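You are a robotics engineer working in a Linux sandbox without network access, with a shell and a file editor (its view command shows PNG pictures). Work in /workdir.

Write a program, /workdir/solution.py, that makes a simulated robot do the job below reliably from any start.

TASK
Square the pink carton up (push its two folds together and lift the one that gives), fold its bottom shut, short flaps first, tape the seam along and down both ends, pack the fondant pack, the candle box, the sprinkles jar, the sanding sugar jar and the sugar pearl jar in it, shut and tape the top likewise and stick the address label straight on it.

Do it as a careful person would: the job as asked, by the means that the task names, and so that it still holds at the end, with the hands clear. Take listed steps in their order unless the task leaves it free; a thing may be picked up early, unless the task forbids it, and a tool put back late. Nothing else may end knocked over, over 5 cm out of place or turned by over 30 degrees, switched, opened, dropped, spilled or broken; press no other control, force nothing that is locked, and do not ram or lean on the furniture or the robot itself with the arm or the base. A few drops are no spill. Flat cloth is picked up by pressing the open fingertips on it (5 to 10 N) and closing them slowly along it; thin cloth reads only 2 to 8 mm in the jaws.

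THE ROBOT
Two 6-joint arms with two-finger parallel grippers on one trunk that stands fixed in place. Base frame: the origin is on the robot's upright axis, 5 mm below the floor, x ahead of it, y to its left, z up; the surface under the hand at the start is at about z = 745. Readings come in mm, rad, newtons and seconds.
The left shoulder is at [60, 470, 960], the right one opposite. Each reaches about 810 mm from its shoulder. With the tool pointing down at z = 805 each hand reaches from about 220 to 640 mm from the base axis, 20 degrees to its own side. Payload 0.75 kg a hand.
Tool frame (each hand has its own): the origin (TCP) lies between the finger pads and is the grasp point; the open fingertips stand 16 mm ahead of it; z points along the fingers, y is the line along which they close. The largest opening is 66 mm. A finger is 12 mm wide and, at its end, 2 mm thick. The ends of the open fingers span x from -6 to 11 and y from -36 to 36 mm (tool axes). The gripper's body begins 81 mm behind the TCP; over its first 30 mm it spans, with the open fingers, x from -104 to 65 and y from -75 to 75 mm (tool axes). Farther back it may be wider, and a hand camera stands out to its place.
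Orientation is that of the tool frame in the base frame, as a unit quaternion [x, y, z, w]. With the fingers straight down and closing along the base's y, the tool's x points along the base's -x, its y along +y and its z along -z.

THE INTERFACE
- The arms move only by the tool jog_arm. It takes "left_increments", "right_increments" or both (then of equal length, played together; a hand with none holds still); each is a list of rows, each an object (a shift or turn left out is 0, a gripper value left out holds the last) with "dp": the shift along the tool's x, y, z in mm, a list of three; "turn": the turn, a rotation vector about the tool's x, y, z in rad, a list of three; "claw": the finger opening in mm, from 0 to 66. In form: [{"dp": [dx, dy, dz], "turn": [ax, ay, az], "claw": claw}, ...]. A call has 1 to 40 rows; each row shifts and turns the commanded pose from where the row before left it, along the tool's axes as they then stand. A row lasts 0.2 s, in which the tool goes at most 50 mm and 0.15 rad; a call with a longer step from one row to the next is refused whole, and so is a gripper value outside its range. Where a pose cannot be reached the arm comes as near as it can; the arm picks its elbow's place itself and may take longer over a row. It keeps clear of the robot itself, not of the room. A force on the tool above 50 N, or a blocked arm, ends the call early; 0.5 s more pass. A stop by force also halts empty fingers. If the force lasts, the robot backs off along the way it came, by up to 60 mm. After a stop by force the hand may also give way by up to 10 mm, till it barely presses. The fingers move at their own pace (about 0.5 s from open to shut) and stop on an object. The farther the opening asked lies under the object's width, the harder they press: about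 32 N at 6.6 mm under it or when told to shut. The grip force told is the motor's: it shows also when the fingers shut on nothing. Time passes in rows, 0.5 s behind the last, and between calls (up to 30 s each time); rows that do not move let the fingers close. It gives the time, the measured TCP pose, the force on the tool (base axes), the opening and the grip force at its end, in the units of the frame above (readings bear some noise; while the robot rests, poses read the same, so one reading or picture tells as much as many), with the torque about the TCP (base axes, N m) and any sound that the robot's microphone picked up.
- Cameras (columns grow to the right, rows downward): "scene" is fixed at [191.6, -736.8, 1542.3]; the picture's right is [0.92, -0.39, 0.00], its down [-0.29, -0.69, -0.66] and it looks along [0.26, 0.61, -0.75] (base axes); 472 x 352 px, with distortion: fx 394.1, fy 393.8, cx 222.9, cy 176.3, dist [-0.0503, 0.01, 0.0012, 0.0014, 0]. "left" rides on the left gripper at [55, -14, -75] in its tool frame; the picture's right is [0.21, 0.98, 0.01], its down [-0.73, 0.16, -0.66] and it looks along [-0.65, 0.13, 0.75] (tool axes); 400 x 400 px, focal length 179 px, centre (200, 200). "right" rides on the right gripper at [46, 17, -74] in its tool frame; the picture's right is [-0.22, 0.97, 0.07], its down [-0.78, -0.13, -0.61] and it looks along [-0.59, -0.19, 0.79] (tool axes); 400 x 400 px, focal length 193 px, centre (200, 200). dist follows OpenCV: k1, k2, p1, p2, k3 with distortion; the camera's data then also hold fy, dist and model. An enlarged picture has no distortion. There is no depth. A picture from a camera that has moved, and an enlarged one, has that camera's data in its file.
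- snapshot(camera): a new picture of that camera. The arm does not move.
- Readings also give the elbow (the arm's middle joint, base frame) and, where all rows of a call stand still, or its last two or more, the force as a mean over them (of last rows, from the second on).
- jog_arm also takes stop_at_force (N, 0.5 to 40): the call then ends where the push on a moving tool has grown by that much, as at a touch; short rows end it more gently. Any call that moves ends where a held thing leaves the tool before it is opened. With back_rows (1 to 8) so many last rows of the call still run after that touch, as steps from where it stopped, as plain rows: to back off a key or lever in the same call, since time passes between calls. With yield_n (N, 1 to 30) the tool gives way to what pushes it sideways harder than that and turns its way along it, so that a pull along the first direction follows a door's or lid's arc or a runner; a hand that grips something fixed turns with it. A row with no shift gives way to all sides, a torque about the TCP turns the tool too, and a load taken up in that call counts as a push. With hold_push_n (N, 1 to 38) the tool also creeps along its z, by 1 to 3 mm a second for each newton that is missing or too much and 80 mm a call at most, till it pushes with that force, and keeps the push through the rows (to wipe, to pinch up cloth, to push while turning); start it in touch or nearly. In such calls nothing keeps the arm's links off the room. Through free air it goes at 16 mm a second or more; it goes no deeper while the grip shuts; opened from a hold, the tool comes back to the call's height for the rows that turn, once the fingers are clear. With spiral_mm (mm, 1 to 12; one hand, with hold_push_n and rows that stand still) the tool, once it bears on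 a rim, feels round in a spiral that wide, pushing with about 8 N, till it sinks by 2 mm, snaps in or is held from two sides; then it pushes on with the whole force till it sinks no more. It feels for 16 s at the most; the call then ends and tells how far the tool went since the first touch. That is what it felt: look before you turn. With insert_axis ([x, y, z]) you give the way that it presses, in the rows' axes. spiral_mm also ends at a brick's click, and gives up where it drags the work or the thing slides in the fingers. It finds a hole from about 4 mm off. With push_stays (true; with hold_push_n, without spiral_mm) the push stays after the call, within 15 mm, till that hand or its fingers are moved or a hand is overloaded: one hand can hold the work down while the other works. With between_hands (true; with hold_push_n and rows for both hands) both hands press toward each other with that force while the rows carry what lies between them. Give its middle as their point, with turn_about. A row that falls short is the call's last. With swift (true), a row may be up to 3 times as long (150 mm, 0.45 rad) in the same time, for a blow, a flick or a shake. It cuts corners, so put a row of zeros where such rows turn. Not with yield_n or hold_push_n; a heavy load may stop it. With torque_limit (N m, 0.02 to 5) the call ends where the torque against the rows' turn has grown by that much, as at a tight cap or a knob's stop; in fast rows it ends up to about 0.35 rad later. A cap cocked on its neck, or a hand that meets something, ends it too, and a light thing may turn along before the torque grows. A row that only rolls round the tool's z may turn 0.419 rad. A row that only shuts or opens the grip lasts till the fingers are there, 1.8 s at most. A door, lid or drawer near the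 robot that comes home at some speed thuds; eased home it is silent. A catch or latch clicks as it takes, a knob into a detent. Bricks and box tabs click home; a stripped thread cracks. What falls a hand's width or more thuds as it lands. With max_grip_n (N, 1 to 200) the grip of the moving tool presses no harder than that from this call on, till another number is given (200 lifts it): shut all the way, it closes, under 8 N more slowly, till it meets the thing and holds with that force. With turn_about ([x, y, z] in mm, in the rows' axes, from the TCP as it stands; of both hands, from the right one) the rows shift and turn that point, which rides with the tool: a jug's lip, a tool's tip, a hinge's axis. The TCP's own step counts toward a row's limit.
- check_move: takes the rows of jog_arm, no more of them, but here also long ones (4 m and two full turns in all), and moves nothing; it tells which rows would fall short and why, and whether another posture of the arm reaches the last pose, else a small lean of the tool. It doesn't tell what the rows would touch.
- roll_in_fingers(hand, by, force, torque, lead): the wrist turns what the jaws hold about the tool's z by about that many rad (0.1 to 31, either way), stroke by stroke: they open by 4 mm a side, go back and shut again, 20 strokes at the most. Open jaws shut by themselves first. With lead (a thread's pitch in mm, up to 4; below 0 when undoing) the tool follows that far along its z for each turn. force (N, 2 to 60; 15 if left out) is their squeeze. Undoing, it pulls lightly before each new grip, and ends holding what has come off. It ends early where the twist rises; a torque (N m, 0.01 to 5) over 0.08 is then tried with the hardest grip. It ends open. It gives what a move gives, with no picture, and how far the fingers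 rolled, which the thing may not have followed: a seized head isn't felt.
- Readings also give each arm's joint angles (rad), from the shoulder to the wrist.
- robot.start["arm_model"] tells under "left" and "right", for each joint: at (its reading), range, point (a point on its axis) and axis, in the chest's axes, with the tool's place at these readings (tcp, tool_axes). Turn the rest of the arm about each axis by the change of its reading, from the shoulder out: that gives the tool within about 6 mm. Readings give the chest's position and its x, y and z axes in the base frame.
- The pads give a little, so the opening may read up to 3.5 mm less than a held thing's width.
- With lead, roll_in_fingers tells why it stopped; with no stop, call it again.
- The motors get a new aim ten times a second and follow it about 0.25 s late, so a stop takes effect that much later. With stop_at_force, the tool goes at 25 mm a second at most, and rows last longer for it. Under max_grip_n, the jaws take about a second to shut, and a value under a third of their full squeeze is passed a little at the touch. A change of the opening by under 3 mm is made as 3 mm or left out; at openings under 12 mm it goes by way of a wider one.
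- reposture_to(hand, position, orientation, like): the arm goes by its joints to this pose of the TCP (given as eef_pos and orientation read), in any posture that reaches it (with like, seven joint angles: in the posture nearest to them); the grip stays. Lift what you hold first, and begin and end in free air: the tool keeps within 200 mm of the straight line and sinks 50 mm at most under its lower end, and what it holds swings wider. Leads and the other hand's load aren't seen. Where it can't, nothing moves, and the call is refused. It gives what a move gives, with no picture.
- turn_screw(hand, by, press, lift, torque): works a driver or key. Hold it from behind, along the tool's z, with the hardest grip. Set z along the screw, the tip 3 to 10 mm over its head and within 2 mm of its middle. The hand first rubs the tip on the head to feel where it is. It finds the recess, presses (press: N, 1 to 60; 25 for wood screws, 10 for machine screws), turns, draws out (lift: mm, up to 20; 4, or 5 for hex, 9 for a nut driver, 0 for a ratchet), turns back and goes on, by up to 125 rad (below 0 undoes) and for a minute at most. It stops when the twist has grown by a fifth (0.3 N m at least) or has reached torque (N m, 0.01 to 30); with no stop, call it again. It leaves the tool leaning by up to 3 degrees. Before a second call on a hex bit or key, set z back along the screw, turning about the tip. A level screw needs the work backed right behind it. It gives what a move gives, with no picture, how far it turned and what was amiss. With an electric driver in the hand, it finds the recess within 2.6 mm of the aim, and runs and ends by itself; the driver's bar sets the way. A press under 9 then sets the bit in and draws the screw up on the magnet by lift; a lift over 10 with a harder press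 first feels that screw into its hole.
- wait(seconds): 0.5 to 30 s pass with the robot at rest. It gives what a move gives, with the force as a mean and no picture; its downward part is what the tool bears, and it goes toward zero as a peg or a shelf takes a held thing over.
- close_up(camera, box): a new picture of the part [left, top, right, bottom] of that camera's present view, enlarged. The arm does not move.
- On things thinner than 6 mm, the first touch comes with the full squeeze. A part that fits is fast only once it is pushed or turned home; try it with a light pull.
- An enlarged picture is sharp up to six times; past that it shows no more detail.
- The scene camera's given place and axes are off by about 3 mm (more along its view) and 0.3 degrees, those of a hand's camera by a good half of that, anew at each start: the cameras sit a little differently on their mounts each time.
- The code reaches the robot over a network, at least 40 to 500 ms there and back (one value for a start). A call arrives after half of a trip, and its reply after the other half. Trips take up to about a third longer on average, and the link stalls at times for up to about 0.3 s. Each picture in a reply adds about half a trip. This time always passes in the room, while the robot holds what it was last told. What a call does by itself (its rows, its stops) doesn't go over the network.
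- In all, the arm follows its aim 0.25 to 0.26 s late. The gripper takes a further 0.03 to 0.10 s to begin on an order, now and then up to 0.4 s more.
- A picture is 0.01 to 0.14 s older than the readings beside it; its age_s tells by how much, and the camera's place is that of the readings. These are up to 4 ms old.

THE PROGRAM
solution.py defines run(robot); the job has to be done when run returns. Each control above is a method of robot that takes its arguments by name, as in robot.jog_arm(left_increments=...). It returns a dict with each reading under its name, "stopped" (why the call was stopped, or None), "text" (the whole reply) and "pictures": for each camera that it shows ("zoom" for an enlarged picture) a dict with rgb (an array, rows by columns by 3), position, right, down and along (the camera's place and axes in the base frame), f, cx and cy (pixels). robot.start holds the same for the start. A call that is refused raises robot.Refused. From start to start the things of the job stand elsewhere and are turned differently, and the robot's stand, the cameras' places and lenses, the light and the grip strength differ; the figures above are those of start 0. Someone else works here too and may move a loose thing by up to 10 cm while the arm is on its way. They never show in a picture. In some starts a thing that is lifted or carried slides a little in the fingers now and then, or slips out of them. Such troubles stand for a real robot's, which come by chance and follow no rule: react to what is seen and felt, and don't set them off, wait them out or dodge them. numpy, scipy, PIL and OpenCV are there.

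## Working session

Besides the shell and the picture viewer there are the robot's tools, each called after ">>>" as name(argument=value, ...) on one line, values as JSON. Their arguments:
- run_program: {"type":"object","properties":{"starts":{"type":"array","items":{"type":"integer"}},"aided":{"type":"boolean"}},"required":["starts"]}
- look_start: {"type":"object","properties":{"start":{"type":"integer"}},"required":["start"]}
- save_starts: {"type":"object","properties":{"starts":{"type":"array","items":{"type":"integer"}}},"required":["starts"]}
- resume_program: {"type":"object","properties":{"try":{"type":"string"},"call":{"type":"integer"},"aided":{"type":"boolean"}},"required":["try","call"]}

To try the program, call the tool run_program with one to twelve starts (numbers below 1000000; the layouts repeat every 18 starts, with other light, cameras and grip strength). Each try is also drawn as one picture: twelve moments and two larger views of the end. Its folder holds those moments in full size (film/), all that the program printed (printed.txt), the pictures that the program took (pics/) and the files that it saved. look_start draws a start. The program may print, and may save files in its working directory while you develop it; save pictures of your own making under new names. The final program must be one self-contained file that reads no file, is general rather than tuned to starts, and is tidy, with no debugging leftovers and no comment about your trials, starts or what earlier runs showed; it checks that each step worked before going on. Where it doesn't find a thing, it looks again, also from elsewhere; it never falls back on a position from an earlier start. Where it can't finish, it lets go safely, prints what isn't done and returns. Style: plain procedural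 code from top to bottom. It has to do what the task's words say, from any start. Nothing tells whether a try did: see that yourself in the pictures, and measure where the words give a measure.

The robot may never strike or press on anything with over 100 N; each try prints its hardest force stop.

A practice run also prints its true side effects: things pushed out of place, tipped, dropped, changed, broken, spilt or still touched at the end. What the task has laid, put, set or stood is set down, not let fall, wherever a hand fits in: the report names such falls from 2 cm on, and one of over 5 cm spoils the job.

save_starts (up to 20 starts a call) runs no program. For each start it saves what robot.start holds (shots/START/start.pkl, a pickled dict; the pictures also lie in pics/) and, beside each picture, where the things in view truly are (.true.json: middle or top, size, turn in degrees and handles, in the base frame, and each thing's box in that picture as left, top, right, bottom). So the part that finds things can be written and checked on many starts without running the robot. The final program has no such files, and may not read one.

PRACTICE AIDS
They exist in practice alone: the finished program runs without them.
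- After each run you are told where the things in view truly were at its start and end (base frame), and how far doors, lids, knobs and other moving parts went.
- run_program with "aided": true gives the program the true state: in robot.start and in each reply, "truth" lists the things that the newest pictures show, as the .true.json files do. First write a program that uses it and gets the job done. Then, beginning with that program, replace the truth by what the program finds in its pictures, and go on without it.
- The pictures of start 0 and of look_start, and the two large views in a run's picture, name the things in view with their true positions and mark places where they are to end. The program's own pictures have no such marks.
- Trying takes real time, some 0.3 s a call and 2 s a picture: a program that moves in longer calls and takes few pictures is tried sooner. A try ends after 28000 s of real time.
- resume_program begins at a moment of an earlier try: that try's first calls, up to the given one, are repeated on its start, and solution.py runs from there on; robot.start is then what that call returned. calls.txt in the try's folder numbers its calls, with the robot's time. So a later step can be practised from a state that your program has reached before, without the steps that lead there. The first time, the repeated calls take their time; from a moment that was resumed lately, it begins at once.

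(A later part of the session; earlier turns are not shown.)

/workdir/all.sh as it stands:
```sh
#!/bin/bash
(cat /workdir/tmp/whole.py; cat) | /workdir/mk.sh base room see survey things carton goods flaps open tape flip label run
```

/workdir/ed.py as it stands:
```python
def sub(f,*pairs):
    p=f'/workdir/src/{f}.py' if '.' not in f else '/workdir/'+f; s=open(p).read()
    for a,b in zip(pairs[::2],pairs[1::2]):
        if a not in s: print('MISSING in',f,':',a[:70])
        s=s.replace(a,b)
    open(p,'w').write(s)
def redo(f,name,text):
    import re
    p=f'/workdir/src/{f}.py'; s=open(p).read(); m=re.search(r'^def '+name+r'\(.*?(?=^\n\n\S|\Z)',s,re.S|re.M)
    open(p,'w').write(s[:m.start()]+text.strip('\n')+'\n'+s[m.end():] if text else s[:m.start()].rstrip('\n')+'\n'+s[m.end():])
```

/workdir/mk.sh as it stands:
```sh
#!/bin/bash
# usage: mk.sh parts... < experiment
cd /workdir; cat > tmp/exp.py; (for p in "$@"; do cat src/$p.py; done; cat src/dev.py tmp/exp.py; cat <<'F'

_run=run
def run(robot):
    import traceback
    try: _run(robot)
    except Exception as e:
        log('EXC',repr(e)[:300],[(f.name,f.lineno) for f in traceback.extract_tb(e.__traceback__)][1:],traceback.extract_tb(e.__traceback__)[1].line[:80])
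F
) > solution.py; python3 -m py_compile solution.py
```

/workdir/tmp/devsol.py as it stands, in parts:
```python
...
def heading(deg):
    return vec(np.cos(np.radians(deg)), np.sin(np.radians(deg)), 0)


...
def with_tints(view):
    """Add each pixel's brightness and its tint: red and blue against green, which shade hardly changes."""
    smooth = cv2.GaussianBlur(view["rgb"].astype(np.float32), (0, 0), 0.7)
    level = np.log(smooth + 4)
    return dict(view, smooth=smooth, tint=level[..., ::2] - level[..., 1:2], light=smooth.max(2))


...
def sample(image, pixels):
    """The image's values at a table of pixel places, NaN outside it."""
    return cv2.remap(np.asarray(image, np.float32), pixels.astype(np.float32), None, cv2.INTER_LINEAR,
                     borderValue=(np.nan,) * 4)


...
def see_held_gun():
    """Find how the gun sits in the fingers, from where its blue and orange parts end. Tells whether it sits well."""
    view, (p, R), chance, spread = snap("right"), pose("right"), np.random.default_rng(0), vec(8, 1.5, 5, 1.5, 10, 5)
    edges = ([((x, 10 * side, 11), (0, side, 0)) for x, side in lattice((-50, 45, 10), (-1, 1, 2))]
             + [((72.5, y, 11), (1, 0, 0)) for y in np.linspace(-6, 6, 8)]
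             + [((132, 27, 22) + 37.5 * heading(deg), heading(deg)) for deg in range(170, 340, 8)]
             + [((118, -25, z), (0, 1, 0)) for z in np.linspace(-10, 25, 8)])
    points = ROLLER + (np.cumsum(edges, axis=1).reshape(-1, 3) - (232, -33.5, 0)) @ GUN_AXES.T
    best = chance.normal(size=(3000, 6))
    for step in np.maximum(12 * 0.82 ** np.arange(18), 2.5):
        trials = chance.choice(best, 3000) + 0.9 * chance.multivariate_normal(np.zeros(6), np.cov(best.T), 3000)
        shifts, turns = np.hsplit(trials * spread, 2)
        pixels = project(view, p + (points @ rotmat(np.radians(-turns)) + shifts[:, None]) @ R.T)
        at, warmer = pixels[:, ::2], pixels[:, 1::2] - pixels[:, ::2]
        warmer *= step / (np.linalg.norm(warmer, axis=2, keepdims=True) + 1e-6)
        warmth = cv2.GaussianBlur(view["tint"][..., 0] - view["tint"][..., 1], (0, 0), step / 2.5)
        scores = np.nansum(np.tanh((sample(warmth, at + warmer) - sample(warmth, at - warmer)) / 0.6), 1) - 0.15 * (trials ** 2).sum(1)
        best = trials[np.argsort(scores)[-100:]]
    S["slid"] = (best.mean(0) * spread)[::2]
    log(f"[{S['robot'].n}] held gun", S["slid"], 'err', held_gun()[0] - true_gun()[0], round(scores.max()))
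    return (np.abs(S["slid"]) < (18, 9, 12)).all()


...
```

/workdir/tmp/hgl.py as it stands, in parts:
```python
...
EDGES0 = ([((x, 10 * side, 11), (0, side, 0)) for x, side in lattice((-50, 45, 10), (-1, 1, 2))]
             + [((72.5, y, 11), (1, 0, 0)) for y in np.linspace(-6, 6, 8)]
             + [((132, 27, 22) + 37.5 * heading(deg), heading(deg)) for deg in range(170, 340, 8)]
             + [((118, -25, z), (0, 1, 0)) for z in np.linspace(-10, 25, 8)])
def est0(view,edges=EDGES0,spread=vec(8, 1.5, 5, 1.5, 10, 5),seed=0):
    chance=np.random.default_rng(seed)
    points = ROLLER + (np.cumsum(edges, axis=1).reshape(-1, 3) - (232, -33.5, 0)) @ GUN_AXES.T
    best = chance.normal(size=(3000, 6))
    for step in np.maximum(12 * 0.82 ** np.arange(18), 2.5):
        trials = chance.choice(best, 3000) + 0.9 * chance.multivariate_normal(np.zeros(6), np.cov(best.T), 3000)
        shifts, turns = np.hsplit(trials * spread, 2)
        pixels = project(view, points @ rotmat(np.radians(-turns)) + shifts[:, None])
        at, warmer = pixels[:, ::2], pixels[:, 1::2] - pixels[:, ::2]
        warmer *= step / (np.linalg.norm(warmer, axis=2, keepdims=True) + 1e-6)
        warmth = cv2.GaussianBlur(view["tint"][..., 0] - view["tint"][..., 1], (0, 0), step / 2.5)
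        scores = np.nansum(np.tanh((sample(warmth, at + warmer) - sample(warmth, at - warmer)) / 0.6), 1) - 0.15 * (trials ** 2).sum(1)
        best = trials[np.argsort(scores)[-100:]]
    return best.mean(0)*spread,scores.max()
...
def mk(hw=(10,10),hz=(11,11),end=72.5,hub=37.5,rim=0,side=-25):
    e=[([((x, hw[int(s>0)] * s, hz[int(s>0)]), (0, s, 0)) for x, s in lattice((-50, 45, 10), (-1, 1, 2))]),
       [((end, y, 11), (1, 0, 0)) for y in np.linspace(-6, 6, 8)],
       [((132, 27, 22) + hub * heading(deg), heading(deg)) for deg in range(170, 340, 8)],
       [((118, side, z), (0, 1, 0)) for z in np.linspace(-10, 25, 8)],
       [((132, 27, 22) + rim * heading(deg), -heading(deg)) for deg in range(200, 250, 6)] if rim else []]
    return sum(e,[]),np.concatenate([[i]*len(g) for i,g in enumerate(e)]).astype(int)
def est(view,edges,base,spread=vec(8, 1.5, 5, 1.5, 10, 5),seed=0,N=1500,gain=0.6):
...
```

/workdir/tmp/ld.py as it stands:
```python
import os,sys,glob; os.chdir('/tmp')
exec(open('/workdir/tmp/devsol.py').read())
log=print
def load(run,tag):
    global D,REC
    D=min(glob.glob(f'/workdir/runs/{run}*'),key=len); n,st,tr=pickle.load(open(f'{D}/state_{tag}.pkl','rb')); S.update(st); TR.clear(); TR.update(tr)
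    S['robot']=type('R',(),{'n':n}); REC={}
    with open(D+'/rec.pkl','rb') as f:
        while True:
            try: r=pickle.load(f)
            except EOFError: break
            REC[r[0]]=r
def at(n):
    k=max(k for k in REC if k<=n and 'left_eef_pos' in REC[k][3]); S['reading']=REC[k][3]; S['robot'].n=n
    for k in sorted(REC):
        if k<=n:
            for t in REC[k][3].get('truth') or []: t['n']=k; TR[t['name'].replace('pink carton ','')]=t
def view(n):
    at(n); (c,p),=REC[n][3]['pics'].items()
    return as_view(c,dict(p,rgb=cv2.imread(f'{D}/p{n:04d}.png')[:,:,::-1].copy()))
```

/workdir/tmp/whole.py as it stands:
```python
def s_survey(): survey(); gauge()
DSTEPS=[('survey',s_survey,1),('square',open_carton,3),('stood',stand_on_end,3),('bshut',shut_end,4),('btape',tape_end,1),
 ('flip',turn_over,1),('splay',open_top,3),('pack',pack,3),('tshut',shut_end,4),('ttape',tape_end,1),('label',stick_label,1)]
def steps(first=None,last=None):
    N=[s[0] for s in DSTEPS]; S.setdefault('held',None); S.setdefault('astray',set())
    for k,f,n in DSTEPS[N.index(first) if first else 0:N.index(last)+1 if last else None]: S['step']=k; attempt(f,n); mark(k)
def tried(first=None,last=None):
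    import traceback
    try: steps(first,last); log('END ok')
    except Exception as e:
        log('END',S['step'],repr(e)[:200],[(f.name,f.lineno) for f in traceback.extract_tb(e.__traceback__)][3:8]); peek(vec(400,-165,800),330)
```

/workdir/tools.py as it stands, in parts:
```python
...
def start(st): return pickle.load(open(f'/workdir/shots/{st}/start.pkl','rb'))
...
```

```bash
cd /workdir && ls -d runs/149_* runs/156_* runs/158_* | sed 's/runs.//' | tr '\n' ' '; python3 tmp/t10.py 156 158 166 | cut -c1-200 | head -50
```

```text
149_start100 149_start101 149_start102 149_start103 149_start104 149_start105 149_start106 149_start107 149_start108 149_start109 149_start110 149_start111 156_start112 156_start113 156_start114 156_start115 156_start116 156_start117 156_start118 156_start119 156_start120 156_start121 156_start122 156_start123 158_start124 158_start125 158_start126 158_start127 158_start128 158_start129 158_start130 158_start131 158_start132 158_start133 158_start134 158_start140 
```

>>> save_starts(starts=[100,101,102,103,104,105,106,107,108,109,110,111,112,113,114,115,116,117])

```text
shots/100: start.pkl, pics/000_scene.true.json, pics/000_right.true.json, pics/000_left.true.json
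shots/101: start.pkl, pics/000_scene.true.json, pics/000_right.true.json, pics/000_left.true.json
shots/102: start.pkl, pics/000_scene.true.json, pics/000_right.true.json, pics/000_left.true.json
shots/103: start.pkl, pics/000_scene.true.json, pics/000_right.true.json, pics/000_left.true.json
shots/104: start.pkl, pics/000_scene.true.json, pics/000_right.true.json, pics/000_left.true.json
shots/105: start.pkl, pics/000_scene.true.json, pics/000_right.true.json, pics/000_left.true.json
shots/106: start.pkl, pics/000_scene.true.json, pics/000_right.true.json, pics/000_left.true.json
shots/107: start.pkl, pics/000_scene.true.json, pics/000_right.true.json, pics/000_left.true.json
shots/108: start.pkl, pics/000_scene.true.json, pics/000_right.true.json, pics/000_left.true.json
shots/109: start.pkl, pics/000_scene.true.json, pics/000_right.true.json, pics/000_left.true.json
shots/110: start.pkl, pics/000_scene.true.json, pics/000_right.true.json, pics/000_left.true.json
shots/111: start.pkl, pics/000_scene.true.json, pics/000_right.true.json, pics/000_left.true.json
shots/112: start.pkl, pics/000_scene.true.json, pics/000_right.true.json, pics/000_left.true.json
shots/113: start.pkl, pics/000_scene.true.json, pics/000_right.true.json, pics/000_left.true.json
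shots/114: start.pkl, pics/000_scene.true.json, pics/000_right.true.json, pics/000_left.true.json
shots/115: start.pkl, pics/000_scene.true.json, pics/000_right.true.json, pics/000_left.true.json
shots/116: start.pkl, pics/000_scene.true.json, pics/000_right.true.json, pics/000_left.true.json
shots/117: start.pkl, pics/000_scene.true.json, pics/000_right.true.json, pics/000_left.true.json
```

>>> save_starts(starts=[118,119,120,121,122,123,124,125,126,127,128,129,130,131,132,133,134,140])

```text
shots/118: start.pkl, pics/000_scene.true.json, pics/000_right.true.json, pics/000_left.true.json
shots/119: start.pkl, pics/000_scene.true.json, pics/000_right.true.json, pics/000_left.true.json
shots/120: start.pkl, pics/000_scene.true.json, pics/000_right.true.json, pics/000_left.true.json
shots/121: start.pkl, pics/000_scene.true.json, pics/000_right.true.json, pics/000_left.true.json
shots/122: start.pkl, pics/000_scene.true.json, pics/000_right.true.json, pics/000_left.true.json
shots/123: start.pkl, pics/000_scene.true.json, pics/000_right.true.json, pics/000_left.true.json
shots/124: start.pkl, pics/000_scene.true.json, pics/000_right.true.json, pics/000_left.true.json
shots/125: start.pkl, pics/000_scene.true.json, pics/000_right.true.json, pics/000_left.true.json
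shots/126: start.pkl, pics/000_scene.true.json, pics/000_right.true.json, pics/000_left.true.json
shots/127: start.pkl, pics/000_scene.true.json, pics/000_right.true.json, pics/000_left.true.json
shots/128: start.pkl, pics/000_scene.true.json, pics/000_right.true.json, pics/000_left.true.json
shots/129: start.pkl, pics/000_scene.true.json, pics/000_right.true.json, pics/000_left.true.json
shots/130: start.pkl, pics/000_scene.true.json, pics/000_right.true.json, pics/000_left.true.json
shots/131: start.pkl, pics/000_scene.true.json, pics/000_right.true.json, pics/000_left.true.json
shots/132: start.pkl, pics/000_scene.true.json, pics/000_right.true.json, pics/000_left.true.json
shots/133: start.pkl, pics/000_scene.true.json, pics/000_right.true.json, pics/000_left.true.json
shots/134: start.pkl, pics/000_scene.true.json, pics/000_right.true.json, pics/000_left.true.json
shots/140: start.pkl, pics/000_scene.true.json, pics/000_right.true.json, pics/000_left.true.json
```

```bash
cd /workdir && cat > tmp/hg3.py <<'EOF'
exec(open('/workdir/tmp/hgl.py').read())
from multiprocessing import Pool
from scipy.spatial.transform import Rotation as Ro
cv2.setNumThreads(1)
e,g=mk(rim=54,hub=37,end=72)
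def one(d):
    k=d.split('start')[-1]; st=pickle.load(open(f'/workdir/shots/{k}/start.pkl','rb')); pc=st['pictures']['right']
    R=Ro.from_quat(st['right_orientation']).as_matrix()
    v0=dict(f=pc['f'],fy=pc['f'],cx=199.5,cy=199.5,dist=None,eye=R.T@(np.array(pc['position'])-st['right_eef_pos']),axes=R.T@np.column_stack([pc[x] for x in('right','down','along')]))
    out=k; last=-9
    for f in sorted(glob.glob(d+'/pics/*_right.png'),key=lambda f:int(f.split('/')[-1].split('_')[0])):
        n=int(f.split('/')[-1].split('_')[0]); v=with_tints(dict(v0,rgb=cv2.imread(f)[:,:,::-1].copy()))
        w=(v['tint'][...,0]-v['tint'][...,1])[:260,60:280]
        if (w<-0.55).mean()<0.14: continue
        x,s=est(v,e,.35)
        out+=(' ||' if n-last>40 else '')+f' {n}:p{x[4]:.0f},t{x[5]:.0f}'; last=n
    return out
with Pool(2) as p:
    for o in p.imap(one,sum([sorted(glob.glob(f'/workdir/runs/{r}_start*')) for r in sys.argv[1:]],[])): print(o)
EOF
OMP_NUM_THREADS=1 python3 tmp/hg3.py 149 156 158 166
```

```text
100
101 || 248:p-1,t-0 266:p5,t-1 268:p5,t-0 || 668:p2,t-1 681:p3,t-1 683:p1,t-0
102 || 207:p-0,t0 225:p10,t-6 227:p15,t-1 230:p14,t-1 || 614:p-1,t0 633:p9,t-3 635:p12,t-0 637:p12,t0
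103 || 213:p1,t1 231:p6,t-1 233:p4,t0 236:p4,t1
104 || 217:p0,t-1 229:p2,t-3 231:p2,t-2 || 669:p2,t-1 682:p2,t-3 684:p2,t-1
105 || 276:p1,t0 291:p5,t-3 293:p5,t-1 || 663:p0,t0 675:p3,t-3 677:p3,t-0
106 || 258:p0,t1 276:p6,t-1 278:p5,t0 || 703:p1,t-0 721:p6,t-1 723:p5,t0
107 || 206:p0,t-0 223:p14,t-4 225:p17,t-0 228:p17,t-0 || 609:p0,t-0 628:p14,t-6 630:p18,t-1 632:p17,t-0 || 697:p1,t-0 715:p13,t-7 717:p15,t-2
108 || 217:p1,t0 234:p7,t-1 236:p7,t0 || 648:p44,t-2 654:p1,t0 670:p6,t-0 672:p7,t0
109 || 231:p1,t1 248:p7,t-1 250:p5,t0
110 || 241:p4,t0 254:p7,t-8 256:p14,t-2 258:p15,t-1 || 704:p1,t-0 718:p5,t-9 720:p14,t-0 722:p16,t0 || 790:p2,t-0 807:p16,t-7 809:p17,t-2 || 876:p2,t-0 891:p15,t-8 893:p13,t-7 || 961:p1,t-0 975:p8,t3 977:p7,t3
111
112 || 244:p-0,t0 256:p1,t-1 258:p0,t-1 || 654:p-0,t-0 662:p1,t-1 664:p1,t-1
113
114 || 196:p-0,t-0 209:p0,t-4 211:p-0,t-2 || 603:p-0,t-0 614:p-0,t-2 616:p0,t-1
115 || 218:p-1,t1 233:p6,t-1 235:p5,t0 || 618:p1,t1 632:p6,t-0 634:p5,t0
116 || 267:p0,t1 283:p4,t-0 285:p3,t1 || 676:p2,t0 693:p5,t-1 695:p5,t0
117 || 186:p0,t0 213:p6,t-1 215:p4,t1 || 611:p2,t0 624:p5,t-1 626:p5,t0
118 || 221:p0,t0 237:p6,t-0 239:p4,t1 || 635:p1,t0 649:p7,t-1 651:p7,t0
119 || 226:p1,t0 241:p11,t-1 243:p11,t-0 || 622:p2,t-0 637:p11,t-2 639:p11,t0
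120 || 203:p4,t1 218:p9,t-0 220:p7,t1 || 291:p3,t0 306:p9,t-0 308:p7,t1 310:p6,t1 || 699:p1,t1 713:p9,t-0 715:p8,t1
121 || 230:p9,t-1 || 644:p9,t-0
122
123 || 293:p-0,t1 311:p4,t-0 313:p3,t1 || 682:p1,t0 700:p4,t-1 702:p4,t-0
124 || 205:p0,t1 222:p8,t-1 225:p6,t0 || 630:p1,t-0 645:p7,t-0 647:p6,t1
125 || 213:p-1,t0 228:p15,t-3 230:p16,t-1 || 300:p-1,t-0 315:p7,t-7 317:p15,t0 319:p16,t1 || 690:p1,t-0 707:p13,t-2 709:p14,t-0
126 || 208:p2,t-0 226:p7,t-1 229:p6,t-1 || 607:p1,t-1 624:p6,t-1 626:p6,t-1
127 || 272:p-1,t0 292:p11,t-1 294:p11,t-1 || 745:p1,t1 762:p13,t-2 764:p13,t-0
128 || 210:p-1,t1 220:p0,t-2 222:p-0,t-1 || 592:p-1,t1 603:p-0,t-1 605:p-0,t-1
129 || 214:p1,t-0 226:p2,t-2 228:p1,t-1
130 || 246:p1,t-1 260:p3,t-2 262:p2,t-0 || 642:p0,t-1 657:p3,t-3 659:p2,t-0
131 || 237:p0,t0 251:p5,t-1 253:p4,t0 || 645:p0,t0 662:p9,t-1 664:p10,t1
132 || 178:p3,t1 197:p14,t-1 199:p12,t0 || 272:p2,t1 290:p9,t-0 292:p8,t0
133 || 197:p1,t0 213:p3,t-0 216:p3,t0 || 621:p0,t1 636:p5,t-1 638:p6,t0
134 || 231:p3,t-1 243:p4,t-2 245:p4,t-0
140 || 197:p2,t0 212:p8,t-1 214:p8,t0 || 597:p3,t0 615:p7,t-1 617:p6,t0
141 || 288:p-2,t1 297:p-1,t-2 300:p-1,t-1 || 701:p1,t-2 712:p2,t-2 714:p1,t-1
142 || 237:p2,t0 252:p8,t-8 254:p15,t-1 256:p16,t-0 || 629:p0,t-1 648:p12,t-4 650:p14,t-1
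143 || 209:p1,t1 225:p8,t-1 227:p7,t0 || 603:p1,t0 620:p6,t-1 622:p6,t1
144 || 215:p1,t0 230:p7,t-0 232:p7,t1 || 652:p2,t0 671:p9,t-0 673:p9,t1
145 || 211:p2,t0 225:p5,t-4 227:p4,t-2 || 640:p1,t1 655:p3,t-3 657:p3,t-1
146 || 210:p1,t-0 225:p7,t-1 227:p7,t-0 || 665:p1,t0 685:p8,t-1 687:p7,t-0
147 || 214:p0,t0 225:p1,t-1 227:p1,t-1 || 630:p0,t0 640:p1,t-2 642:p1,t-0
148 || 214:p1,t1 231:p5,t-0 233:p3,t1 || 644:p1,t0 663:p7,t-0 665:p7,t1
149 || 232:p0,t0 243:p2,t-4 245:p3,t-3 || 310:p0,t-1 325:p2,t-5 327:p2,t-4 || 714:p-0,t0 725:p0,t-2 727:p0,t-1
150 || 179:p2,t-1 191:p3,t-3 193:p3,t-3 || 251:p2,t0 268:p3,t-3 270:p3,t-3 272:p3,t-4 || 334:p1,t0 351:p3,t-4 353:p3,t-4 355:p3,t-4 || 421:p0,t0 435:p5,t-7 437:p5,t-6
151
152 || 238:p2,t0 248:p3,t-2 250:p3,t-1 || 631:p3,t1 640:p3,t-1 642:p2,t-1
```

```bash
cd /workdir && cp -r src tmp/src166 && cat > tmp/e.py <<'EOF'
from ed import *
sub('tape','''             + [((72.5, y, 11), (1, 0, 0)) for y in np.linspace(-6, 6, 8)]
             + [((132, 27, 22) + 37.5 * heading(deg), heading(deg)) for deg in range(170, 340, 8)]
''','''             + [((72, y, 11), (1, 0, 0)) for y in np.linspace(-6, 6, 8)]
             + [((132, 27, 22) + 37 * heading(deg), heading(deg)) for deg in range(170, 340, 8)]
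             + [((132, 27, 22) + 54 * heading(deg), -heading(deg)) for deg in range(200, 250, 6)]
''','''        scores = np.nansum(np.tanh((sample(warmth, at + warmer) - sample(warmth, at - warmer)) / 0.6), 1) - 0.15 * (trials ** 2).sum(1)
''','''        contrast = sample(warmth, at + warmer) - sample(warmth, at - warmer)
        scores = np.nansum(np.tanh(contrast / 0.6 - 0.35), 1) - 0.15 * (trials ** 2).sum(1)
''','''round(scores.max()))''','''round(scores.max()), 'twist %.1f' % (best.mean(0) * spread)[5])''')
EOF
PYTHONPATH=. python3 tmp/e.py && echo "def run(robot):
    global PEEK
    dev_begin(robot); tried('survey','bshut'); PEEK=True; tried('btape','btape')" | ./all.sh; grep -n "def tried" -A16 tmp/whole.py src/dev.py; grep -n "def dev_from" -A12 src/dev.py; grep -n "def peek" -A8 src/dev.py; grep -n "def mark" -A6 src/dev.py
```

```text
tmp/whole.py:7:def tried(first=None,last=None):
tmp/whole.py-8-    import traceback
tmp/whole.py-9-    try: steps(first,last); log('END ok')
tmp/whole.py-10-    except Exception as e:
tmp/whole.py-11-        log('END',S['step'],repr(e)[:200],[(f.name,f.lineno) for f in traceback.extract_tb(e.__traceback__)][3:8]); peek(vec(400,-165,800),330)
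132:def dev_from(robot,run,tag):
133-    """resume whichever try of the run(s) matches robot.start"""
134-    import glob
135-    best=[]
136-    for f in glob.glob(f'/workdir/runs/{run}*/state_{tag}.pkl'): best.append(pickle.load(open(f,'rb')))
137-    def far(b):
138-        if 'left_eef_pos' in robot.start: return sum(np.abs(np.subtract(b[1]['reading'][h+'_eef_pos'],robot.start[h+'_eef_pos'])).sum() for h in HANDS)
139-        return 0
140-    if 'left_eef_pos' not in robot.start and len(best)>1: robot.start=robot.wait(seconds=.5); k=1
141-    else: k=0
142-    n,st,tr=min(best,key=far); TR.update(tr); S.update(st); S['robot']=Dev(robot,n+k); [t.setdefault('lying',False) for t in S['things'].values()]
143-    if 'left_eef_pos' in robot.start: S['reading']=robot.start
144-def tips():
52:def peek(P,half=220,tag=''):
53-    if not PEEK: return
54-    if 'devcam' not in S: S['devcam']={k:v for k,v in S['robot'].snapshot(camera='scene')['pictures']['scene'].items() if k!='rgb'}
55-    (u,v),k=_proj(S['devcam'],P); w=min(half*k,235); h=w*0.745
56-    u=np.clip(u,w,472-w); v=np.clip(v,h,352-h)
57-    S['robot'].close_up(camera='scene',box=[int(u-w),int(v-h),int(u+w),int(v+h)])
58-    tell(tag)
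59-def tell(tag=''):
60-    n=S['robot'].n
30:def mark(tag):
31-    n=S['robot'].n
32-    pickle.dump((n,{k:v for k,v in S.items() if k!='robot'},TR),open(f'state_{tag}.pkl','wb'))
33-    log('MARK',tag,'call',n,'t',S['reading']['time'],_time.strftime('%H:%M:%S'))
34-def dev_begin(robot,run=None,tag=None):
35-    if run is None:
36-        S.update(robot=Dev(robot),reading=robot.start); return
```

>>> run_program(starts=[149,150,110,125,132], aided=true)

```text
start 149: the program ran to its end; ended at 445 s after 288 calls; force stops 0; side effects: none; picture: runs/171_start149/film.png
truly, at the start (base frame, mm): fondant pack middle [351.0, 80.0, 756.0], turned 67.0 degrees; pink carton inside top [488.0, -233.0, 820.0], turned -129.0 degrees; candle box middle [327.0, -70.0, 753.0], turned -95.0 degrees; sprinkles jar middle [473.0, -67.0, 778.0], turned -144.0 degrees; sanding sugar jar middle [361.0, 177.0, 778.0], turned -167.0 degrees; sugar pearl jar middle [435.0, 39.0, 778.0], turned 125.0 degrees; address label middle [580.0, -49.0, 817.0], turned -101.0 degrees; pink carton back wall middle [428.0, -378.0, 752.0], turned to 178.0 degrees (shut 90.0, open 0.0); pink carton back top flap middle [498.0, -434.0, 752.0], turned to 0.0 degrees (shut 90.0, open 0.0); pink carton right wall middle [406.0, -405.0, 746.0], turned to 2.0 degrees (shut 90.0, open 0.0); pink carton right top flap middle [472.0, -458.0, 746.0], turned to -0.0 degrees (shut 90.0, open 0.0); pink carton back bottom flap middle [359.0, -322.0, 752.0], turned to 0.0 degrees (shut 90.0, open 0.0); pink carton right bottom flap middle [340.0, -352.0, 746.0], turned to -0.0 degrees (shut 90.0, open 0.0); pink carton front top flap middle [592.0, -317.0, 743.0], turned to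 0.0 degrees (shut 90.0, open 0.0); pink carton left wall middle [545.0, -234.0, 750.0], turned to 2.0 degrees (shut 90.0, open 0.0); pink carton front bottom flap middle [454.0, -205.0, 743.0], turned to 0.0 degrees (shut 90.0, open 0.0)
truly, at the end (base frame, mm): pink carton middle [583.0, -455.0, 743.0], turned 48.0 degrees; fondant pack middle [351.0, 80.0, 756.0], turned 67.0 degrees; pink carton inside top [616.0, -485.0, 820.0], turned 48.0 degrees; candle box middle [465.0, 177.0, 753.0], turned -120.0 degrees; sprinkles jar middle [566.0, 177.0, 778.0], turned 174.0 degrees; sanding sugar jar middle [361.0, 177.0, 778.0], turned -167.0 degrees; sugar pearl jar middle [502.0, 97.0, 778.0], turned 123.0 degrees; address label middle [580.0, -49.0, 817.0], turned -101.0 degrees; pink carton back top flap middle [518.0, -394.0, 897.0], turned to 0.8 degrees (shut 90.0, open 0.0); pink carton left top flap middle [445.0, -480.0, 820.0], turned to -0.0 degrees (shut 90.0, open 0.0); pink carton back wall middle [583.0, -454.0, 897.0], turned to 90.4 degrees (shut 90.0, open 0.0); pink carton left wall middle [508.0, -537.0, 820.0], turned to 89.6 degrees (shut 90.0, open 0.0); pink carton front top flap middle [517.0, -395.0, 744.0], turned to 1.2 degrees (shut 90.0, open 0.0); pink carton right top flap middle [595.0, -314.0, 820.0], turned to 0.0 degrees (shut 90.0, open 0.0); pink carton left bottom flap middle [570.0, -542.0, 820.0], turned to 86.8 degrees (shut 90.0, open 0.0); label feeder middle [606.0, -54.0, 779.0], turned -101.0 degrees
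truly, parts that move: pink carton back wall turns from 90 (shut) to 0 (open) degrees: 178 at the start, 45 to 178 on the way, 90.4 at the end; pink carton back top flap turns from 90 (shut) to 0 (open) degrees: 0 at the start, -2.3 to 1.2 on the way, 0.8 at the end; pink carton right wall turns from 90 (shut) to 0 (open) degrees: 2 at the start, 2 to 135 on the way, 89.6 at the end; pink carton right top flap turns from 90 (shut) to 0 (open) degrees: -0 at the start, -0 to -0 on the way, 0 at the end; pink carton back bottom flap turns from 90 (shut) to 0 (open) degrees: 0 at the start, -1.9 to 90.3 on the way, 51.1 at the end; pink carton right bottom flap turns from 90 (shut) to 0 (open) degrees: -0 at the start, -0 to 154.6 on the way, 87.3 at the end; pink carton front top flap turns from 90 (shut) to 0 (open) degrees: 0 at the start, 0 to 9.9 on the way, 1.2 at the end; pink carton left wall turns from 90 (shut) to 0 (open) degrees: 2 at the start, 2 to 135 on the way, 89.6 at the end

start 150: the program ran to its end; ended at 510 s after 304 calls; force stops 0; side effects: none; picture: runs/171_start150/film.png
truly, at the start (base frame, mm): pink carton middle [432.0, -75.0, 740.0], turned -91.0 degrees; fondant pack middle [306.0, 216.0, 754.0], turned 5.0 degrees; pink carton inside top [387.0, -74.0, 817.0], turned -91.0 degrees; candle box middle [445.0, 245.0, 751.0], turned 86.0 degrees; sprinkles jar middle [333.0, 128.0, 772.0], turned -109.0 degrees; sanding sugar jar middle [458.0, 92.0, 772.0], turned 113.0 degrees; sugar pearl jar middle [368.0, 320.0, 772.0], turned 46.0 degrees; address label middle [582.0, 206.0, 813.0], turned -80.0 degrees; pink carton left bottom flap middle [348.0, -38.0, 747.0], turned to 0.0 degrees (shut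 90.0, open 0.0); pink carton front bottom flap middle [343.0, -73.0, 740.0], turned to 0.0 degrees (shut 90.0, open 0.0); pink carton left wall middle [433.0, -40.0, 747.0], turned to 2.0 degrees (shut 90.0, open 0.0); pink carton back bottom flap middle [339.0, -223.0, 749.0], turned to 0.0 degrees (shut 90.0, open 0.0); pink carton back wall middle [428.0, -225.0, 749.0], turned to 178.0 degrees (shut 90.0, open 0.0); pink carton left top flap middle [518.0, -42.0, 747.0], turned to 0.0 degrees (shut 90.0, open 0.0); pink carton right bottom flap middle [342.0, -258.0, 743.0], turned to -0.0 degrees (shut 90.0, open 0.0); pink carton front top flap middle [521.0, -78.0, 740.0], turned to 0.0 degrees (shut 90.0, open 0.0)
truly, at the end (base frame, mm): pink carton middle [413.0, -233.0, 865.0], turned -13.0 degrees; fondant pack middle [306.0, 216.0, 754.0], turned 5.0 degrees; pink carton inside top [429.0, -158.0, 909.0], turned -13.0 degrees; candle box middle [445.0, 245.0, 751.0], turned 86.0 degrees; sprinkles jar middle [333.0, 128.0, 772.0], turned -109.0 degrees; sanding sugar jar middle [458.0, 92.0, 772.0], turned 113.0 degrees; sugar pearl jar middle [368.0, 320.0, 772.0], turned 46.0 degrees; address label middle [582.0, 206.0, 813.0], turned -80.0 degrees; pink carton front bottom flap middle [421.0, -196.0, 915.0], turned to 90.3 degrees (shut 90.0, open 0.0); pink carton left bottom flap middle [355.0, -140.0, 912.0], turned to 90.0 degrees (shut 90.0, open 0.0); pink carton back wall middle [441.0, -82.0, 865.0], turned to 87.9 degrees (shut 90.0, open 0.0); pink carton back bottom flap middle [432.0, -119.0, 915.0], turned to 90.3 degrees (shut 90.0, open 0.0); pink carton left wall middle [318.0, -133.0, 865.0], turned to 92.1 degrees (shut 90.0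, open 0.0); pink carton front top flap middle [413.0, -232.0, 776.0], turned to 1.4 degrees (shut 90.0, open 0.0); pink carton right bottom flap middle [498.0, -175.0, 912.0], turned to 90.0 degrees (shut 90.0, open 0.0); pink carton back top flap middle [441.0, -83.0, 776.0], turned to 0.9 degrees (shut 90.0, open 0.0)
truly, parts that move: pink carton left bottom flap turns from 90 (shut) to 0 (open) degrees: 0 at the start, -0.3 to 105.3 on the way, 90 at the end; pink carton front bottom flap turns from 90 (shut) to 0 (open) degrees: 0 at the start, -1.4 to 90.3 on the way, 90.3 at the end; pink carton left wall turns from 90 (shut) to 0 (open) degrees: 2 at the start, 2 to 135 on the way, 92.1 at the end; pink carton back bottom flap turns from 90 (shut) to 0 (open) degrees: 0 at the start, -1.1 to 90.3 on the way, 90.3 at the end; pink carton back wall turns from 90 (shut) to 0 (open) degrees: 178 at the start, 45 to 178 on the way, 87.9 at the end; pink carton left top flap turns from 90 (shut) to 0 (open) degrees: 0 at the start, 0 to 0 on the way, -0 at the end; pink carton right bottom flap turns from 90 (shut) to 0 (open) degrees: -0 at the start, -0 to 158.5 on the way, 90 at the end; pink carton front top flap turns from 90 (shut) to 0 (open) degrees: 0 at the start, 0 to 10.5 on the way, 1.4 at the end

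start 110: the program ran to its end; ended at 1139 s after 655 calls; force stops 0; side effects: none; picture: runs/171_start110/film.png
truly, at the start (base frame, mm): fondant pack middle [385.0, 251.0, 756.0], turned -107.0 degrees; pink carton inside top [309.0, -130.0, 818.0], turned -96.0 degrees; candle box middle [335.0, 92.0, 752.0], turned -175.0 degrees; sprinkles jar middle [454.0, 344.0, 773.0], turned 17.0 degrees; sanding sugar jar middle [473.0, 228.0, 773.0], turned 97.0 degrees; sugar pearl jar middle [448.0, 120.0, 773.0], turned -7.0 degrees; address label middle [573.0, 160.0, 815.0], turned -107.0 degrees; pink carton left bottom flap middle [272.0, -91.0, 748.0], turned to 0.0 degrees (shut 90.0, open 0.0); label feeder middle [598.0, 152.0, 777.0], turned -107.0 degrees; pink carton front bottom flap middle [265.0, -126.0, 741.0], turned to 0.0 degrees (shut 90.0, open 0.0); pink carton left wall middle [357.0, -100.0, 748.0], turned to 2.0 degrees (shut 90.0, open 0.0); pink carton left top flap middle [442.0, -108.0, 748.0], turned to 0.0 degrees (shut 90.0, open 0.0); pink carton back bottom flap middle [250.0, -275.0, 751.0], turned to 0.0 degrees (shut 90.0, open 0.0); pink carton front top flap middle [442.0, -143.0, 741.0], turned to 0.0 degrees (shut 90.0, open 0.0); pink carton back wall middle [339.0, -284.0, 751.0], turned to 178.0 degrees (shut 90.0, open 0.0); pink carton right bottom flap middle [251.0, -310.0, 744.0], turned to -0.0 degrees (shut 90.0, open 0.0)
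truly, at the end (base frame, mm): pink carton middle [409.0, -238.0, 866.0], turned -11.0 degrees; fondant pack middle [385.0, 251.0, 756.0], turned -107.0 degrees; pink carton inside top [424.0, -163.0, 911.0], turned -11.0 degrees; candle box middle [347.0, 369.0, 752.0], turned 151.0 degrees; sprinkles jar middle [454.0, 344.0, 773.0], turned 17.0 degrees; sanding sugar jar middle [473.0, 228.0, 773.0], turned 97.0 degrees; sugar pearl jar middle [542.0, 294.0, 773.0], turned -37.0 degrees; address label middle [573.0, 160.0, 815.0], turned -107.0 degrees; pink carton front bottom flap middle [416.0, -201.0, 917.0], turned to 90.2 degrees (shut 90.0, open 0.0); pink carton left bottom flap middle [354.0, -150.0, 913.0], turned to 90.0 degrees (shut 90.0, open 0.0); pink carton back wall middle [445.0, -89.0, 866.0], turned to 92.3 degrees (shut 90.0, open 0.0); pink carton left wall middle [317.0, -141.0, 866.0], turned to 87.7 degrees (shut 90.0, open 0.0); pink carton back bottom flap middle [437.0, -126.0, 917.0], turned to 90.3 degrees (shut 90.0, open 0.0); pink carton front top flap middle [409.0, -238.0, 777.0], turned to 0.3 degrees (shut 90.0, open 0.0); pink carton right bottom flap middle [500.0, -177.0, 913.0], turned to 90.0 degrees (shut 90.0, open 0.0); pink carton back top flap middle [445.0, -90.0, 777.0], turned to 1.4 degrees (shut 90.0, open 0.0)
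truly, parts that move: pink carton left bottom flap turns from 90 (shut) to 0 (open) degrees: 0 at the start, -0.3 to 104.8 on the way, 90 at the end; pink carton front bottom flap turns from 90 (shut) to 0 (open) degrees: 0 at the start, -1.4 to 90.4 on the way, 90.2 at the end; pink carton left wall turns from 90 (shut) to 0 (open) degrees: 2 at the start, 2 to 135 on the way, 87.7 at the end; pink carton left top flap turns from 90 (shut) to 0 (open) degrees: 0 at the start, -0.1 to 0 on the way, -0.1 at the end; pink carton back bottom flap turns from 90 (shut) to 0 (open) degrees: 0 at the start, -1.4 to 90.3 on the way, 90.3 at the end; pink carton front top flap turns from 90 (shut) to 0 (open) degrees: 0 at the start, -0.7 to 2.2 on the way, 0.3 at the end; pink carton back wall turns from 90 (shut) to 0 (open) degrees: 178 at the start, 45 to 178 on the way, 92.3 at the end; pink carton right bottom flap turns from 90 (shut) to 0 (open) degrees: -0 at the start, -0.1 to 153.6 on the way, 90 at the end

start 125: the program ran to its end; ended at 475 s after 287 calls; force stops 0; side effects: none; picture: runs/171_start125/film.png
truly, at the start (base frame, mm): pink carton middle [375.0, -167.0, 735.0], turned -69.0 degrees; fondant pack middle [277.0, 55.0, 749.0], turned -88.0 degrees; pink carton inside top [333.0, -182.0, 812.0], turned -69.0 degrees; candle box middle [285.0, 232.0, 746.0], turned 36.0 degrees; sprinkles jar middle [388.0, 296.0, 767.0], turned -170.0 degrees; sanding sugar jar middle [401.0, 43.0, 767.0], turned 103.0 degrees; sugar pearl jar middle [505.0, 5.0, 767.0], turned -114.0 degrees; address label middle [545.0, 165.0, 808.0], turned -98.0 degrees; pink carton left bottom flap middle [283.0, -164.0, 742.0], turned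 to 0.0 degrees (shut 90.0, open 0.0); pink carton left wall middle [363.0, -134.0, 742.0], turned to 2.0 degrees (shut 90.0, open 0.0); pink carton front bottom flap middle [292.0, -198.0, 735.0], turned to 0.0 degrees (shut 90.0, open 0.0); pink carton left top flap middle [442.0, -104.0, 742.0], turned to 0.0 degrees (shut 90.0, open 0.0); pink carton front top flap middle [458.0, -135.0, 735.0], turned to 0.0 degrees (shut 90.0, open 0.0); label feeder middle [570.0, 161.0, 771.0], turned -98.0 degrees; pink carton back bottom flap middle [345.0, -338.0, 744.0], turned to 0.0 degrees (shut 90.0, open 0.0); pink carton back wall middle [428.0, -307.0, 744.0], turned to 178.0 degrees (shut 90.0, open 0.0)
truly, at the end (base frame, mm): pink carton middle [400.0, -247.0, 860.0], turned -14.0 degrees; fondant pack middle [277.0, 55.0, 749.0], turned -88.0 degrees; pink carton inside top [419.0, -173.0, 904.0], turned -14.0 degrees; candle box middle [285.0, 232.0, 746.0], turned 36.0 degrees; sprinkles jar middle [388.0, 296.0, 767.0], turned -170.0 degrees; sanding sugar jar middle [359.0, 188.0, 767.0], turned 136.0 degrees; sugar pearl jar middle [427.0, 168.0, 767.0], turned -99.0 degrees; address label middle [545.0, 165.0, 808.0], turned -98.0 degrees; pink carton front bottom flap middle [409.0, -210.0, 910.0], turned to 90.3 degrees (shut 90.0, open 0.0); pink carton left bottom flap middle [346.0, -154.0, 907.0], turned to 90.0 degrees (shut 90.0, open 0.0); pink carton back wall middle [434.0, -97.0, 860.0], turned to 89.1 degrees (shut 90.0, open 0.0); pink carton left wall middle [309.0, -146.0, 860.0], turned to 90.9 degrees (shut 90.0, open 0.0); pink carton back bottom flap middle [425.0, -134.0, 910.0], turned to 90.3 degrees (shut 90.0, open 0.0); pink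 carton right bottom flap middle [489.0, -190.0, 907.0], turned to 90.0 degrees (shut 90.0, open 0.0); pink carton front top flap middle [401.0, -246.0, 771.0], turned to 1.4 degrees (shut 90.0, open 0.0); label feeder middle [570.0, 161.0, 771.0], turned -98.0 degrees
truly, parts that move: pink carton left bottom flap turns from 90 (shut) to 0 (open) degrees: 0 at the start, -0.5 to 105.1 on the way, 90 at the end; pink carton left wall turns from 90 (shut) to 0 (open) degrees: 2 at the start, 2 to 135 on the way, 90.9 at the end; pink carton front bottom flap turns from 90 (shut) to 0 (open) degrees: 0 at the start, -1.4 to 90.3 on the way, 90.3 at the end; pink carton left top flap turns from 90 (shut) to 0 (open) degrees: 0 at the start, 0 to 0 on the way, -0 at the end; pink carton front top flap turns from 90 (shut) to 0 (open) degrees: 0 at the start, 0 to 3.4 on the way, 1.4 at the end; pink carton back bottom flap turns from 90 (shut) to 0 (open) degrees: 0 at the start, -0.3 to 90.3 on the way, 90.3 at the end; pink carton back wall turns from 90 (shut) to 0 (open) degrees: 178 at the start, 45 to 178 on the way, 89.1 at the end; pink carton back top flap turns from 90 (shut) to 0 (open) degrees: 0 at the start, -5 to 1.8 on the way, 1.1 at the end

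start 132: the program ran to its end; ended at 380 s after 229 calls; force stops 0; side effects: none; picture: runs/171_start132/film.png
truly, at the start (base frame, mm): pink carton middle [432.0, -75.0, 740.0], turned -91.0 degrees; fondant pack middle [306.0, 216.0, 754.0], turned 5.0 degrees; pink carton inside top [387.0, -74.0, 817.0], turned -91.0 degrees; candle box middle [445.0, 246.0, 751.0], turned 86.0 degrees; sprinkles jar middle [333.0, 128.0, 772.0], turned -109.0 degrees; sanding sugar jar middle [458.0, 92.0, 772.0], turned 113.0 degrees; sugar pearl jar middle [368.0, 320.0, 772.0], turned 46.0 degrees; address label middle [582.0, 206.0, 813.0], turned -80.0 degrees; pink carton front bottom flap middle [343.0, -73.0, 740.0], turned to 0.0 degrees (shut 90.0, open 0.0); pink carton left bottom flap middle [348.0, -38.0, 747.0], turned to 0.0 degrees (shut 90.0, open 0.0); pink carton back bottom flap middle [339.0, -223.0, 749.0], turned to 0.0 degrees (shut 90.0, open 0.0); pink carton left wall middle [433.0, -40.0, 747.0], turned to 2.0 degrees (shut 90.0, open 0.0); pink carton back wall middle [428.0, -225.0, 749.0], turned to 178.0 degrees (shut 90.0, open 0.0); label feeder middle [608.0, 210.0, 776.0], turned -80.0 degrees; pink carton left top flap middle [518.0, -42.0, 747.0], turned to 0.0 degrees (shut 90.0, open 0.0); pink carton front top flap middle [521.0, -77.0, 740.0], turned to 0.0 degrees (shut 90.0, open 0.0)
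truly, at the end (base frame, mm): pink carton middle [398.0, -224.0, 865.0], turned -14.0 degrees; fondant pack middle [306.0, 216.0, 754.0], turned 5.0 degrees; pink carton inside top [417.0, -149.0, 909.0], turned -14.0 degrees; candle box middle [445.0, 246.0, 751.0], turned 86.0 degrees; sprinkles jar middle [333.0, 128.0, 772.0], turned -109.0 degrees; sanding sugar jar middle [458.0, 92.0, 772.0], turned 113.0 degrees; sugar pearl jar middle [368.0, 320.0, 772.0], turned 46.0 degrees; address label middle [582.0, 206.0, 813.0], turned -80.0 degrees; pink carton front bottom flap middle [407.0, -187.0, 915.0], turned to 90.2 degrees (shut 90.0, open 0.0); pink carton back wall middle [435.0, -75.0, 865.0], turned to 89.8 degrees (shut 90.0, open 0.0); pink carton back bottom flap middle [426.0, -112.0, 915.0], turned to 90.3 degrees (shut 90.0, open 0.0); pink carton left bottom flap middle [345.0, -131.0, 912.0], turned to 90.0 degrees (shut 90.0, open 0.0); pink carton left wall middle [308.0, -122.0, 865.0], turned to 90.2 degrees (shut 90.0, open 0.0); pink carton front top flap middle [398.0, -223.0, 776.0], turned to 0.7 degrees (shut 90.0, open 0.0); pink carton right bottom flap middle [488.0, -168.0, 912.0], turned to 90.0 degrees (shut 90.0, open 0.0); pink carton back top flap middle [435.0, -76.0, 776.0], turned to 1.8 degrees (shut 90.0, open 0.0)
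truly, parts that move: pink carton front bottom flap turns from 90 (shut) to 0 (open) degrees: 0 at the start, -0.6 to 90.4 on the way, 90.2 at the end; pink carton left bottom flap turns from 90 (shut) to 0 (open) degrees: 0 at the start, 0 to 106.3 on the way, 90 at the end; pink carton back bottom flap turns from 90 (shut) to 0 (open) degrees: 0 at the start, -0.6 to 90.3 on the way, 90.3 at the end; pink carton left wall turns from 90 (shut) to 0 (open) degrees: 2 at the start, 2 to 135 on the way, 90.2 at the end; pink carton back wall turns from 90 (shut) to 0 (open) degrees: 178 at the start, 45 to 178 on the way, 89.8 at the end; pink carton left top flap turns from 90 (shut) to 0 (open) degrees: 0 at the start, 0 to 0 on the way, -0 at the end; pink carton front top flap turns from 90 (shut) to 0 (open) degrees: 0 at the start, 0 to 11 on the way, 0.7 at the end; pink carton back top flap turns from 90 (shut) to 0 (open) degrees: 0 at the start, -5.6 to 2.6 on the way, 1.8 at the end
```

```bash
cd /workdir; ls runs/171_start149 | grep -v '^p0' ; for k in 149 150 110 125 132; do echo "== $k"; grep -hE "RETRY|END|EXC|^tape|MARK (bshut|stood|square|btape)|held gun|^swing" runs/171_start$k/log.txt | cut -c1-190; done
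```

```text
c0092.png
c0101.png
c0104.png
c0113.png
c0116.png
c0137.png
c0140.png
c0149.png
c0153.png
c0160.png
c0167.png
c0185.png
c0192.png
c0197.png
c0208.png
c0280.png
calls.txt
film
film.png
log.txt
pics
printed.txt
rec.pkl
solution.py
state_anchor.pkl
state_bshut.pkl
state_cut.pkl
state_far.pkl
state_fork.pkl
state_out.pkl
state_pre.pkl
state_square.pkl
state_stood.pkl
state_survey.pkl
v0092.pkl
v0101.pkl
v0104.pkl
v0113.pkl
v0116.pkl
v0137.pkl
v0140.pkl
v0149.pkl
v0153.pkl
v0160.pkl
v0167.pkl
v0185.pkl
v0192.pkl
v0197.pkl
v0208.pkl
v0280.pkl
== 149
MARK square call 137 t 221.8 12:25:34
MARK stood call 149 t 244.5 12:25:53
MARK bshut call 188 t 328.9 12:27:17
END ok
swing 146.7835467379159 [100.   0. -30.]
[217] held gun [-1.7 -4.1  3.1] err [ 2.3  4.3 -1.4] 12 twist 0.4
[238] held gun [-1.7 -5.   2.9] err [  4.  -14.9  -0.5] 17 twist -4.4
[241] held gun [-2.5 -5.2  3.5] err [  2.7 -15.8   0.8] 16 twist -4.4
RETRY tape_end Failed('the carton does not stand as it should') tape_is_on see_carton locate_carton
END btape Failed('the carton does not stand as it should') [('tape_end', 2124), ('tape_is_on', 2089), ('see_carton', 1043), ('locate_carton', 1036)]
== 150
MARK square call 76 t 128.7 12:24:40
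MARK stood call 88 t 152.9 12:24:59
MARK bshut call 128 t 243.7 12:26:26
END ok
swing 52.42598208749075 [  0. 150. -75.]
[156] held gun [ 1.8 -1.7  0.3] err [ 5.5 -6.4  3.1] 14 twist -1.1
[176] held gun [-0.7 -1.3  1.5] err [  5.7 -16.1  -0.6] 13 twist -3.3
[179] held gun [-0.  -1.8  0.8] err [  5.7 -13.9   1.1] 15 twist -2.6
tape [0.0, 0.0, 0.76, 1.0]
swing 77.81759260927821 [  0. 150. -60.]
[246] held gun [2.  0.8 0.6] err [ 4.5 -2.8  1.8] 14 twist 0.2
[266] held gun [0.5 0.2 3.2] err [  1.8 -15.8  12.2] 13 twist -3.6
[269] held gun [-1.2  0.1  3. ] err [ -0.4 -13.9  11.4] 12 twist -2.2
tape [1.0, 1.0, 1.0, 1.0]
MARK btape call 304 t 509.6 12:31:44
END ok
== 110
MARK square call 140 t 277.2 12:26:04
MARK stood call 152 t 305.2 12:26:25
MARK bshut call 192 t 405.7 12:28:05
END ok
swing 149.28392185095524 [ 50. -50.   0.]
[220] held gun [ 3.8 -2.4 -0.2] err [ 6.7 -2.9 -4.8] 13 twist -0.6
[249] held gun [-1.8 -2.4  9.4] err [  6.1 -25.5  -0.2] 13 twist -7.4
[252] held gun [-2.3 -2.7 13.3] err [  5.6 -10.5  -4. ] 13 twist -3.4
[255] held gun [-2.  -2.  14.4] err [ 4.8 -3.1 -6.7] 14 twist -1.3
tape [1.0, 1.0, 1.0, 0.0]
swing 149.98603932816584 [ 50. -50.   0.]
[333] held gun [ 1.5  1.1 -0.7] err [ 2.9 -1.9 -1.3] 14 twist 0.0
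[363] held gun [-3.7  0.4 14.6] err [  6.3 -19.   -2.8] 13 twist -5.5
[366] held gun [-4.5  0.5 17.1] err [ 4.2 -4.7 -5.2] 15 twist -1.5
tape [1.0, 1.0, 1.0, 0.0]
swing 149.98603932816584 [ 50. -50.   0.]
swing 155.68182367956325 [ 50. -50.   0.]
[447] held gun [ 2.4 -0.7  0.9] err [ 3.6 -1.8 -0.8] 14 twist -0.1
[477] held gun [-3.  -1.5 15.7] err [  7.3 -29.3  -5.6] 14 twist -8.0
[480] held gun [-5.8 -0.6 17.3] err [  2.5 -10.4  -4.3] 15 twist -2.9
tape [1.0, 1.0, 1.0, 0.0]
swing 149.98603932816584 [ 50. -50.   0.]
swing 150.78172020212665 [ 50. -50.   0.]
[565] held gun [0.9 1.7 0.4] err [ 4.9 -2.6 -3.8] 15 twist 0.1
[591] held gun [-4.1  1.4 15.8] err [  5.5 -17.6  -1.1] 16 twist -5.3
[594] held gun [-5.4  1.7 17.5] err [ 2.2 -1.8 -3.1] 16 twist -0.8
tape [1.0, 1.0, 1.0, 0.0]
RETRY tape_end Failed('the tape does not run along the seam and down both ends') 
END btape Failed('the tape does not run along the seam and down both ends') [('tape_end', 2126)]
== 125
MARK square call 122 t 208.5 12:28:12
MARK stood call 134 t 233.6 12:28:55
MARK bshut call 174 t 323.4 12:31:38
END ok
swing 158.02326837204515 [ 50. -50.   0.]
[202] held gun [3.8 0.3 2. ] err [ 2.6 -0.7  2.9] 18 twist -0.0
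[236] held gun [-1.5 -0.2 15.6] err [  5.7 -19.9  -5.5] 16 twist -6.0
[239] held gun [-4.   0.6 18.1] err [ 1.5 -2.8 -5.9] 14 twist -1.1
[242] held gun [-4.   0.5 18.1] err [ 1.5 -1.5 -3.2] 15 twist -0.7
tape [1.0, 1.0, 1.0, 1.0]
MARK btape call 287 t 474.5 12:37:19
END ok
== 132
MARK square call 77 t 130.9 12:24:24
MARK stood call 89 t 155.8 12:24:46
MARK bshut call 121 t 233.3 12:26:04
END ok
swing 52.543115263347744 [  0. 150. -75.]
[150] held gun [ 3.6 -0.2  3.3] err [4.1 1.2 5.5] 27 twist 0.8
[175] held gun [-3.9 -1.1  9.4] err [ 4.9 -3.   2.1] 26 twist -0.1
[178] held gun [-4.1 -0.7  8.2] err [ 3.7  1.3 -1. ] 26 twist 1.1
tape [1.0, 1.0, 1.0, 1.0]
MARK btape call 229 t 379.4 12:29:09
END ok
```

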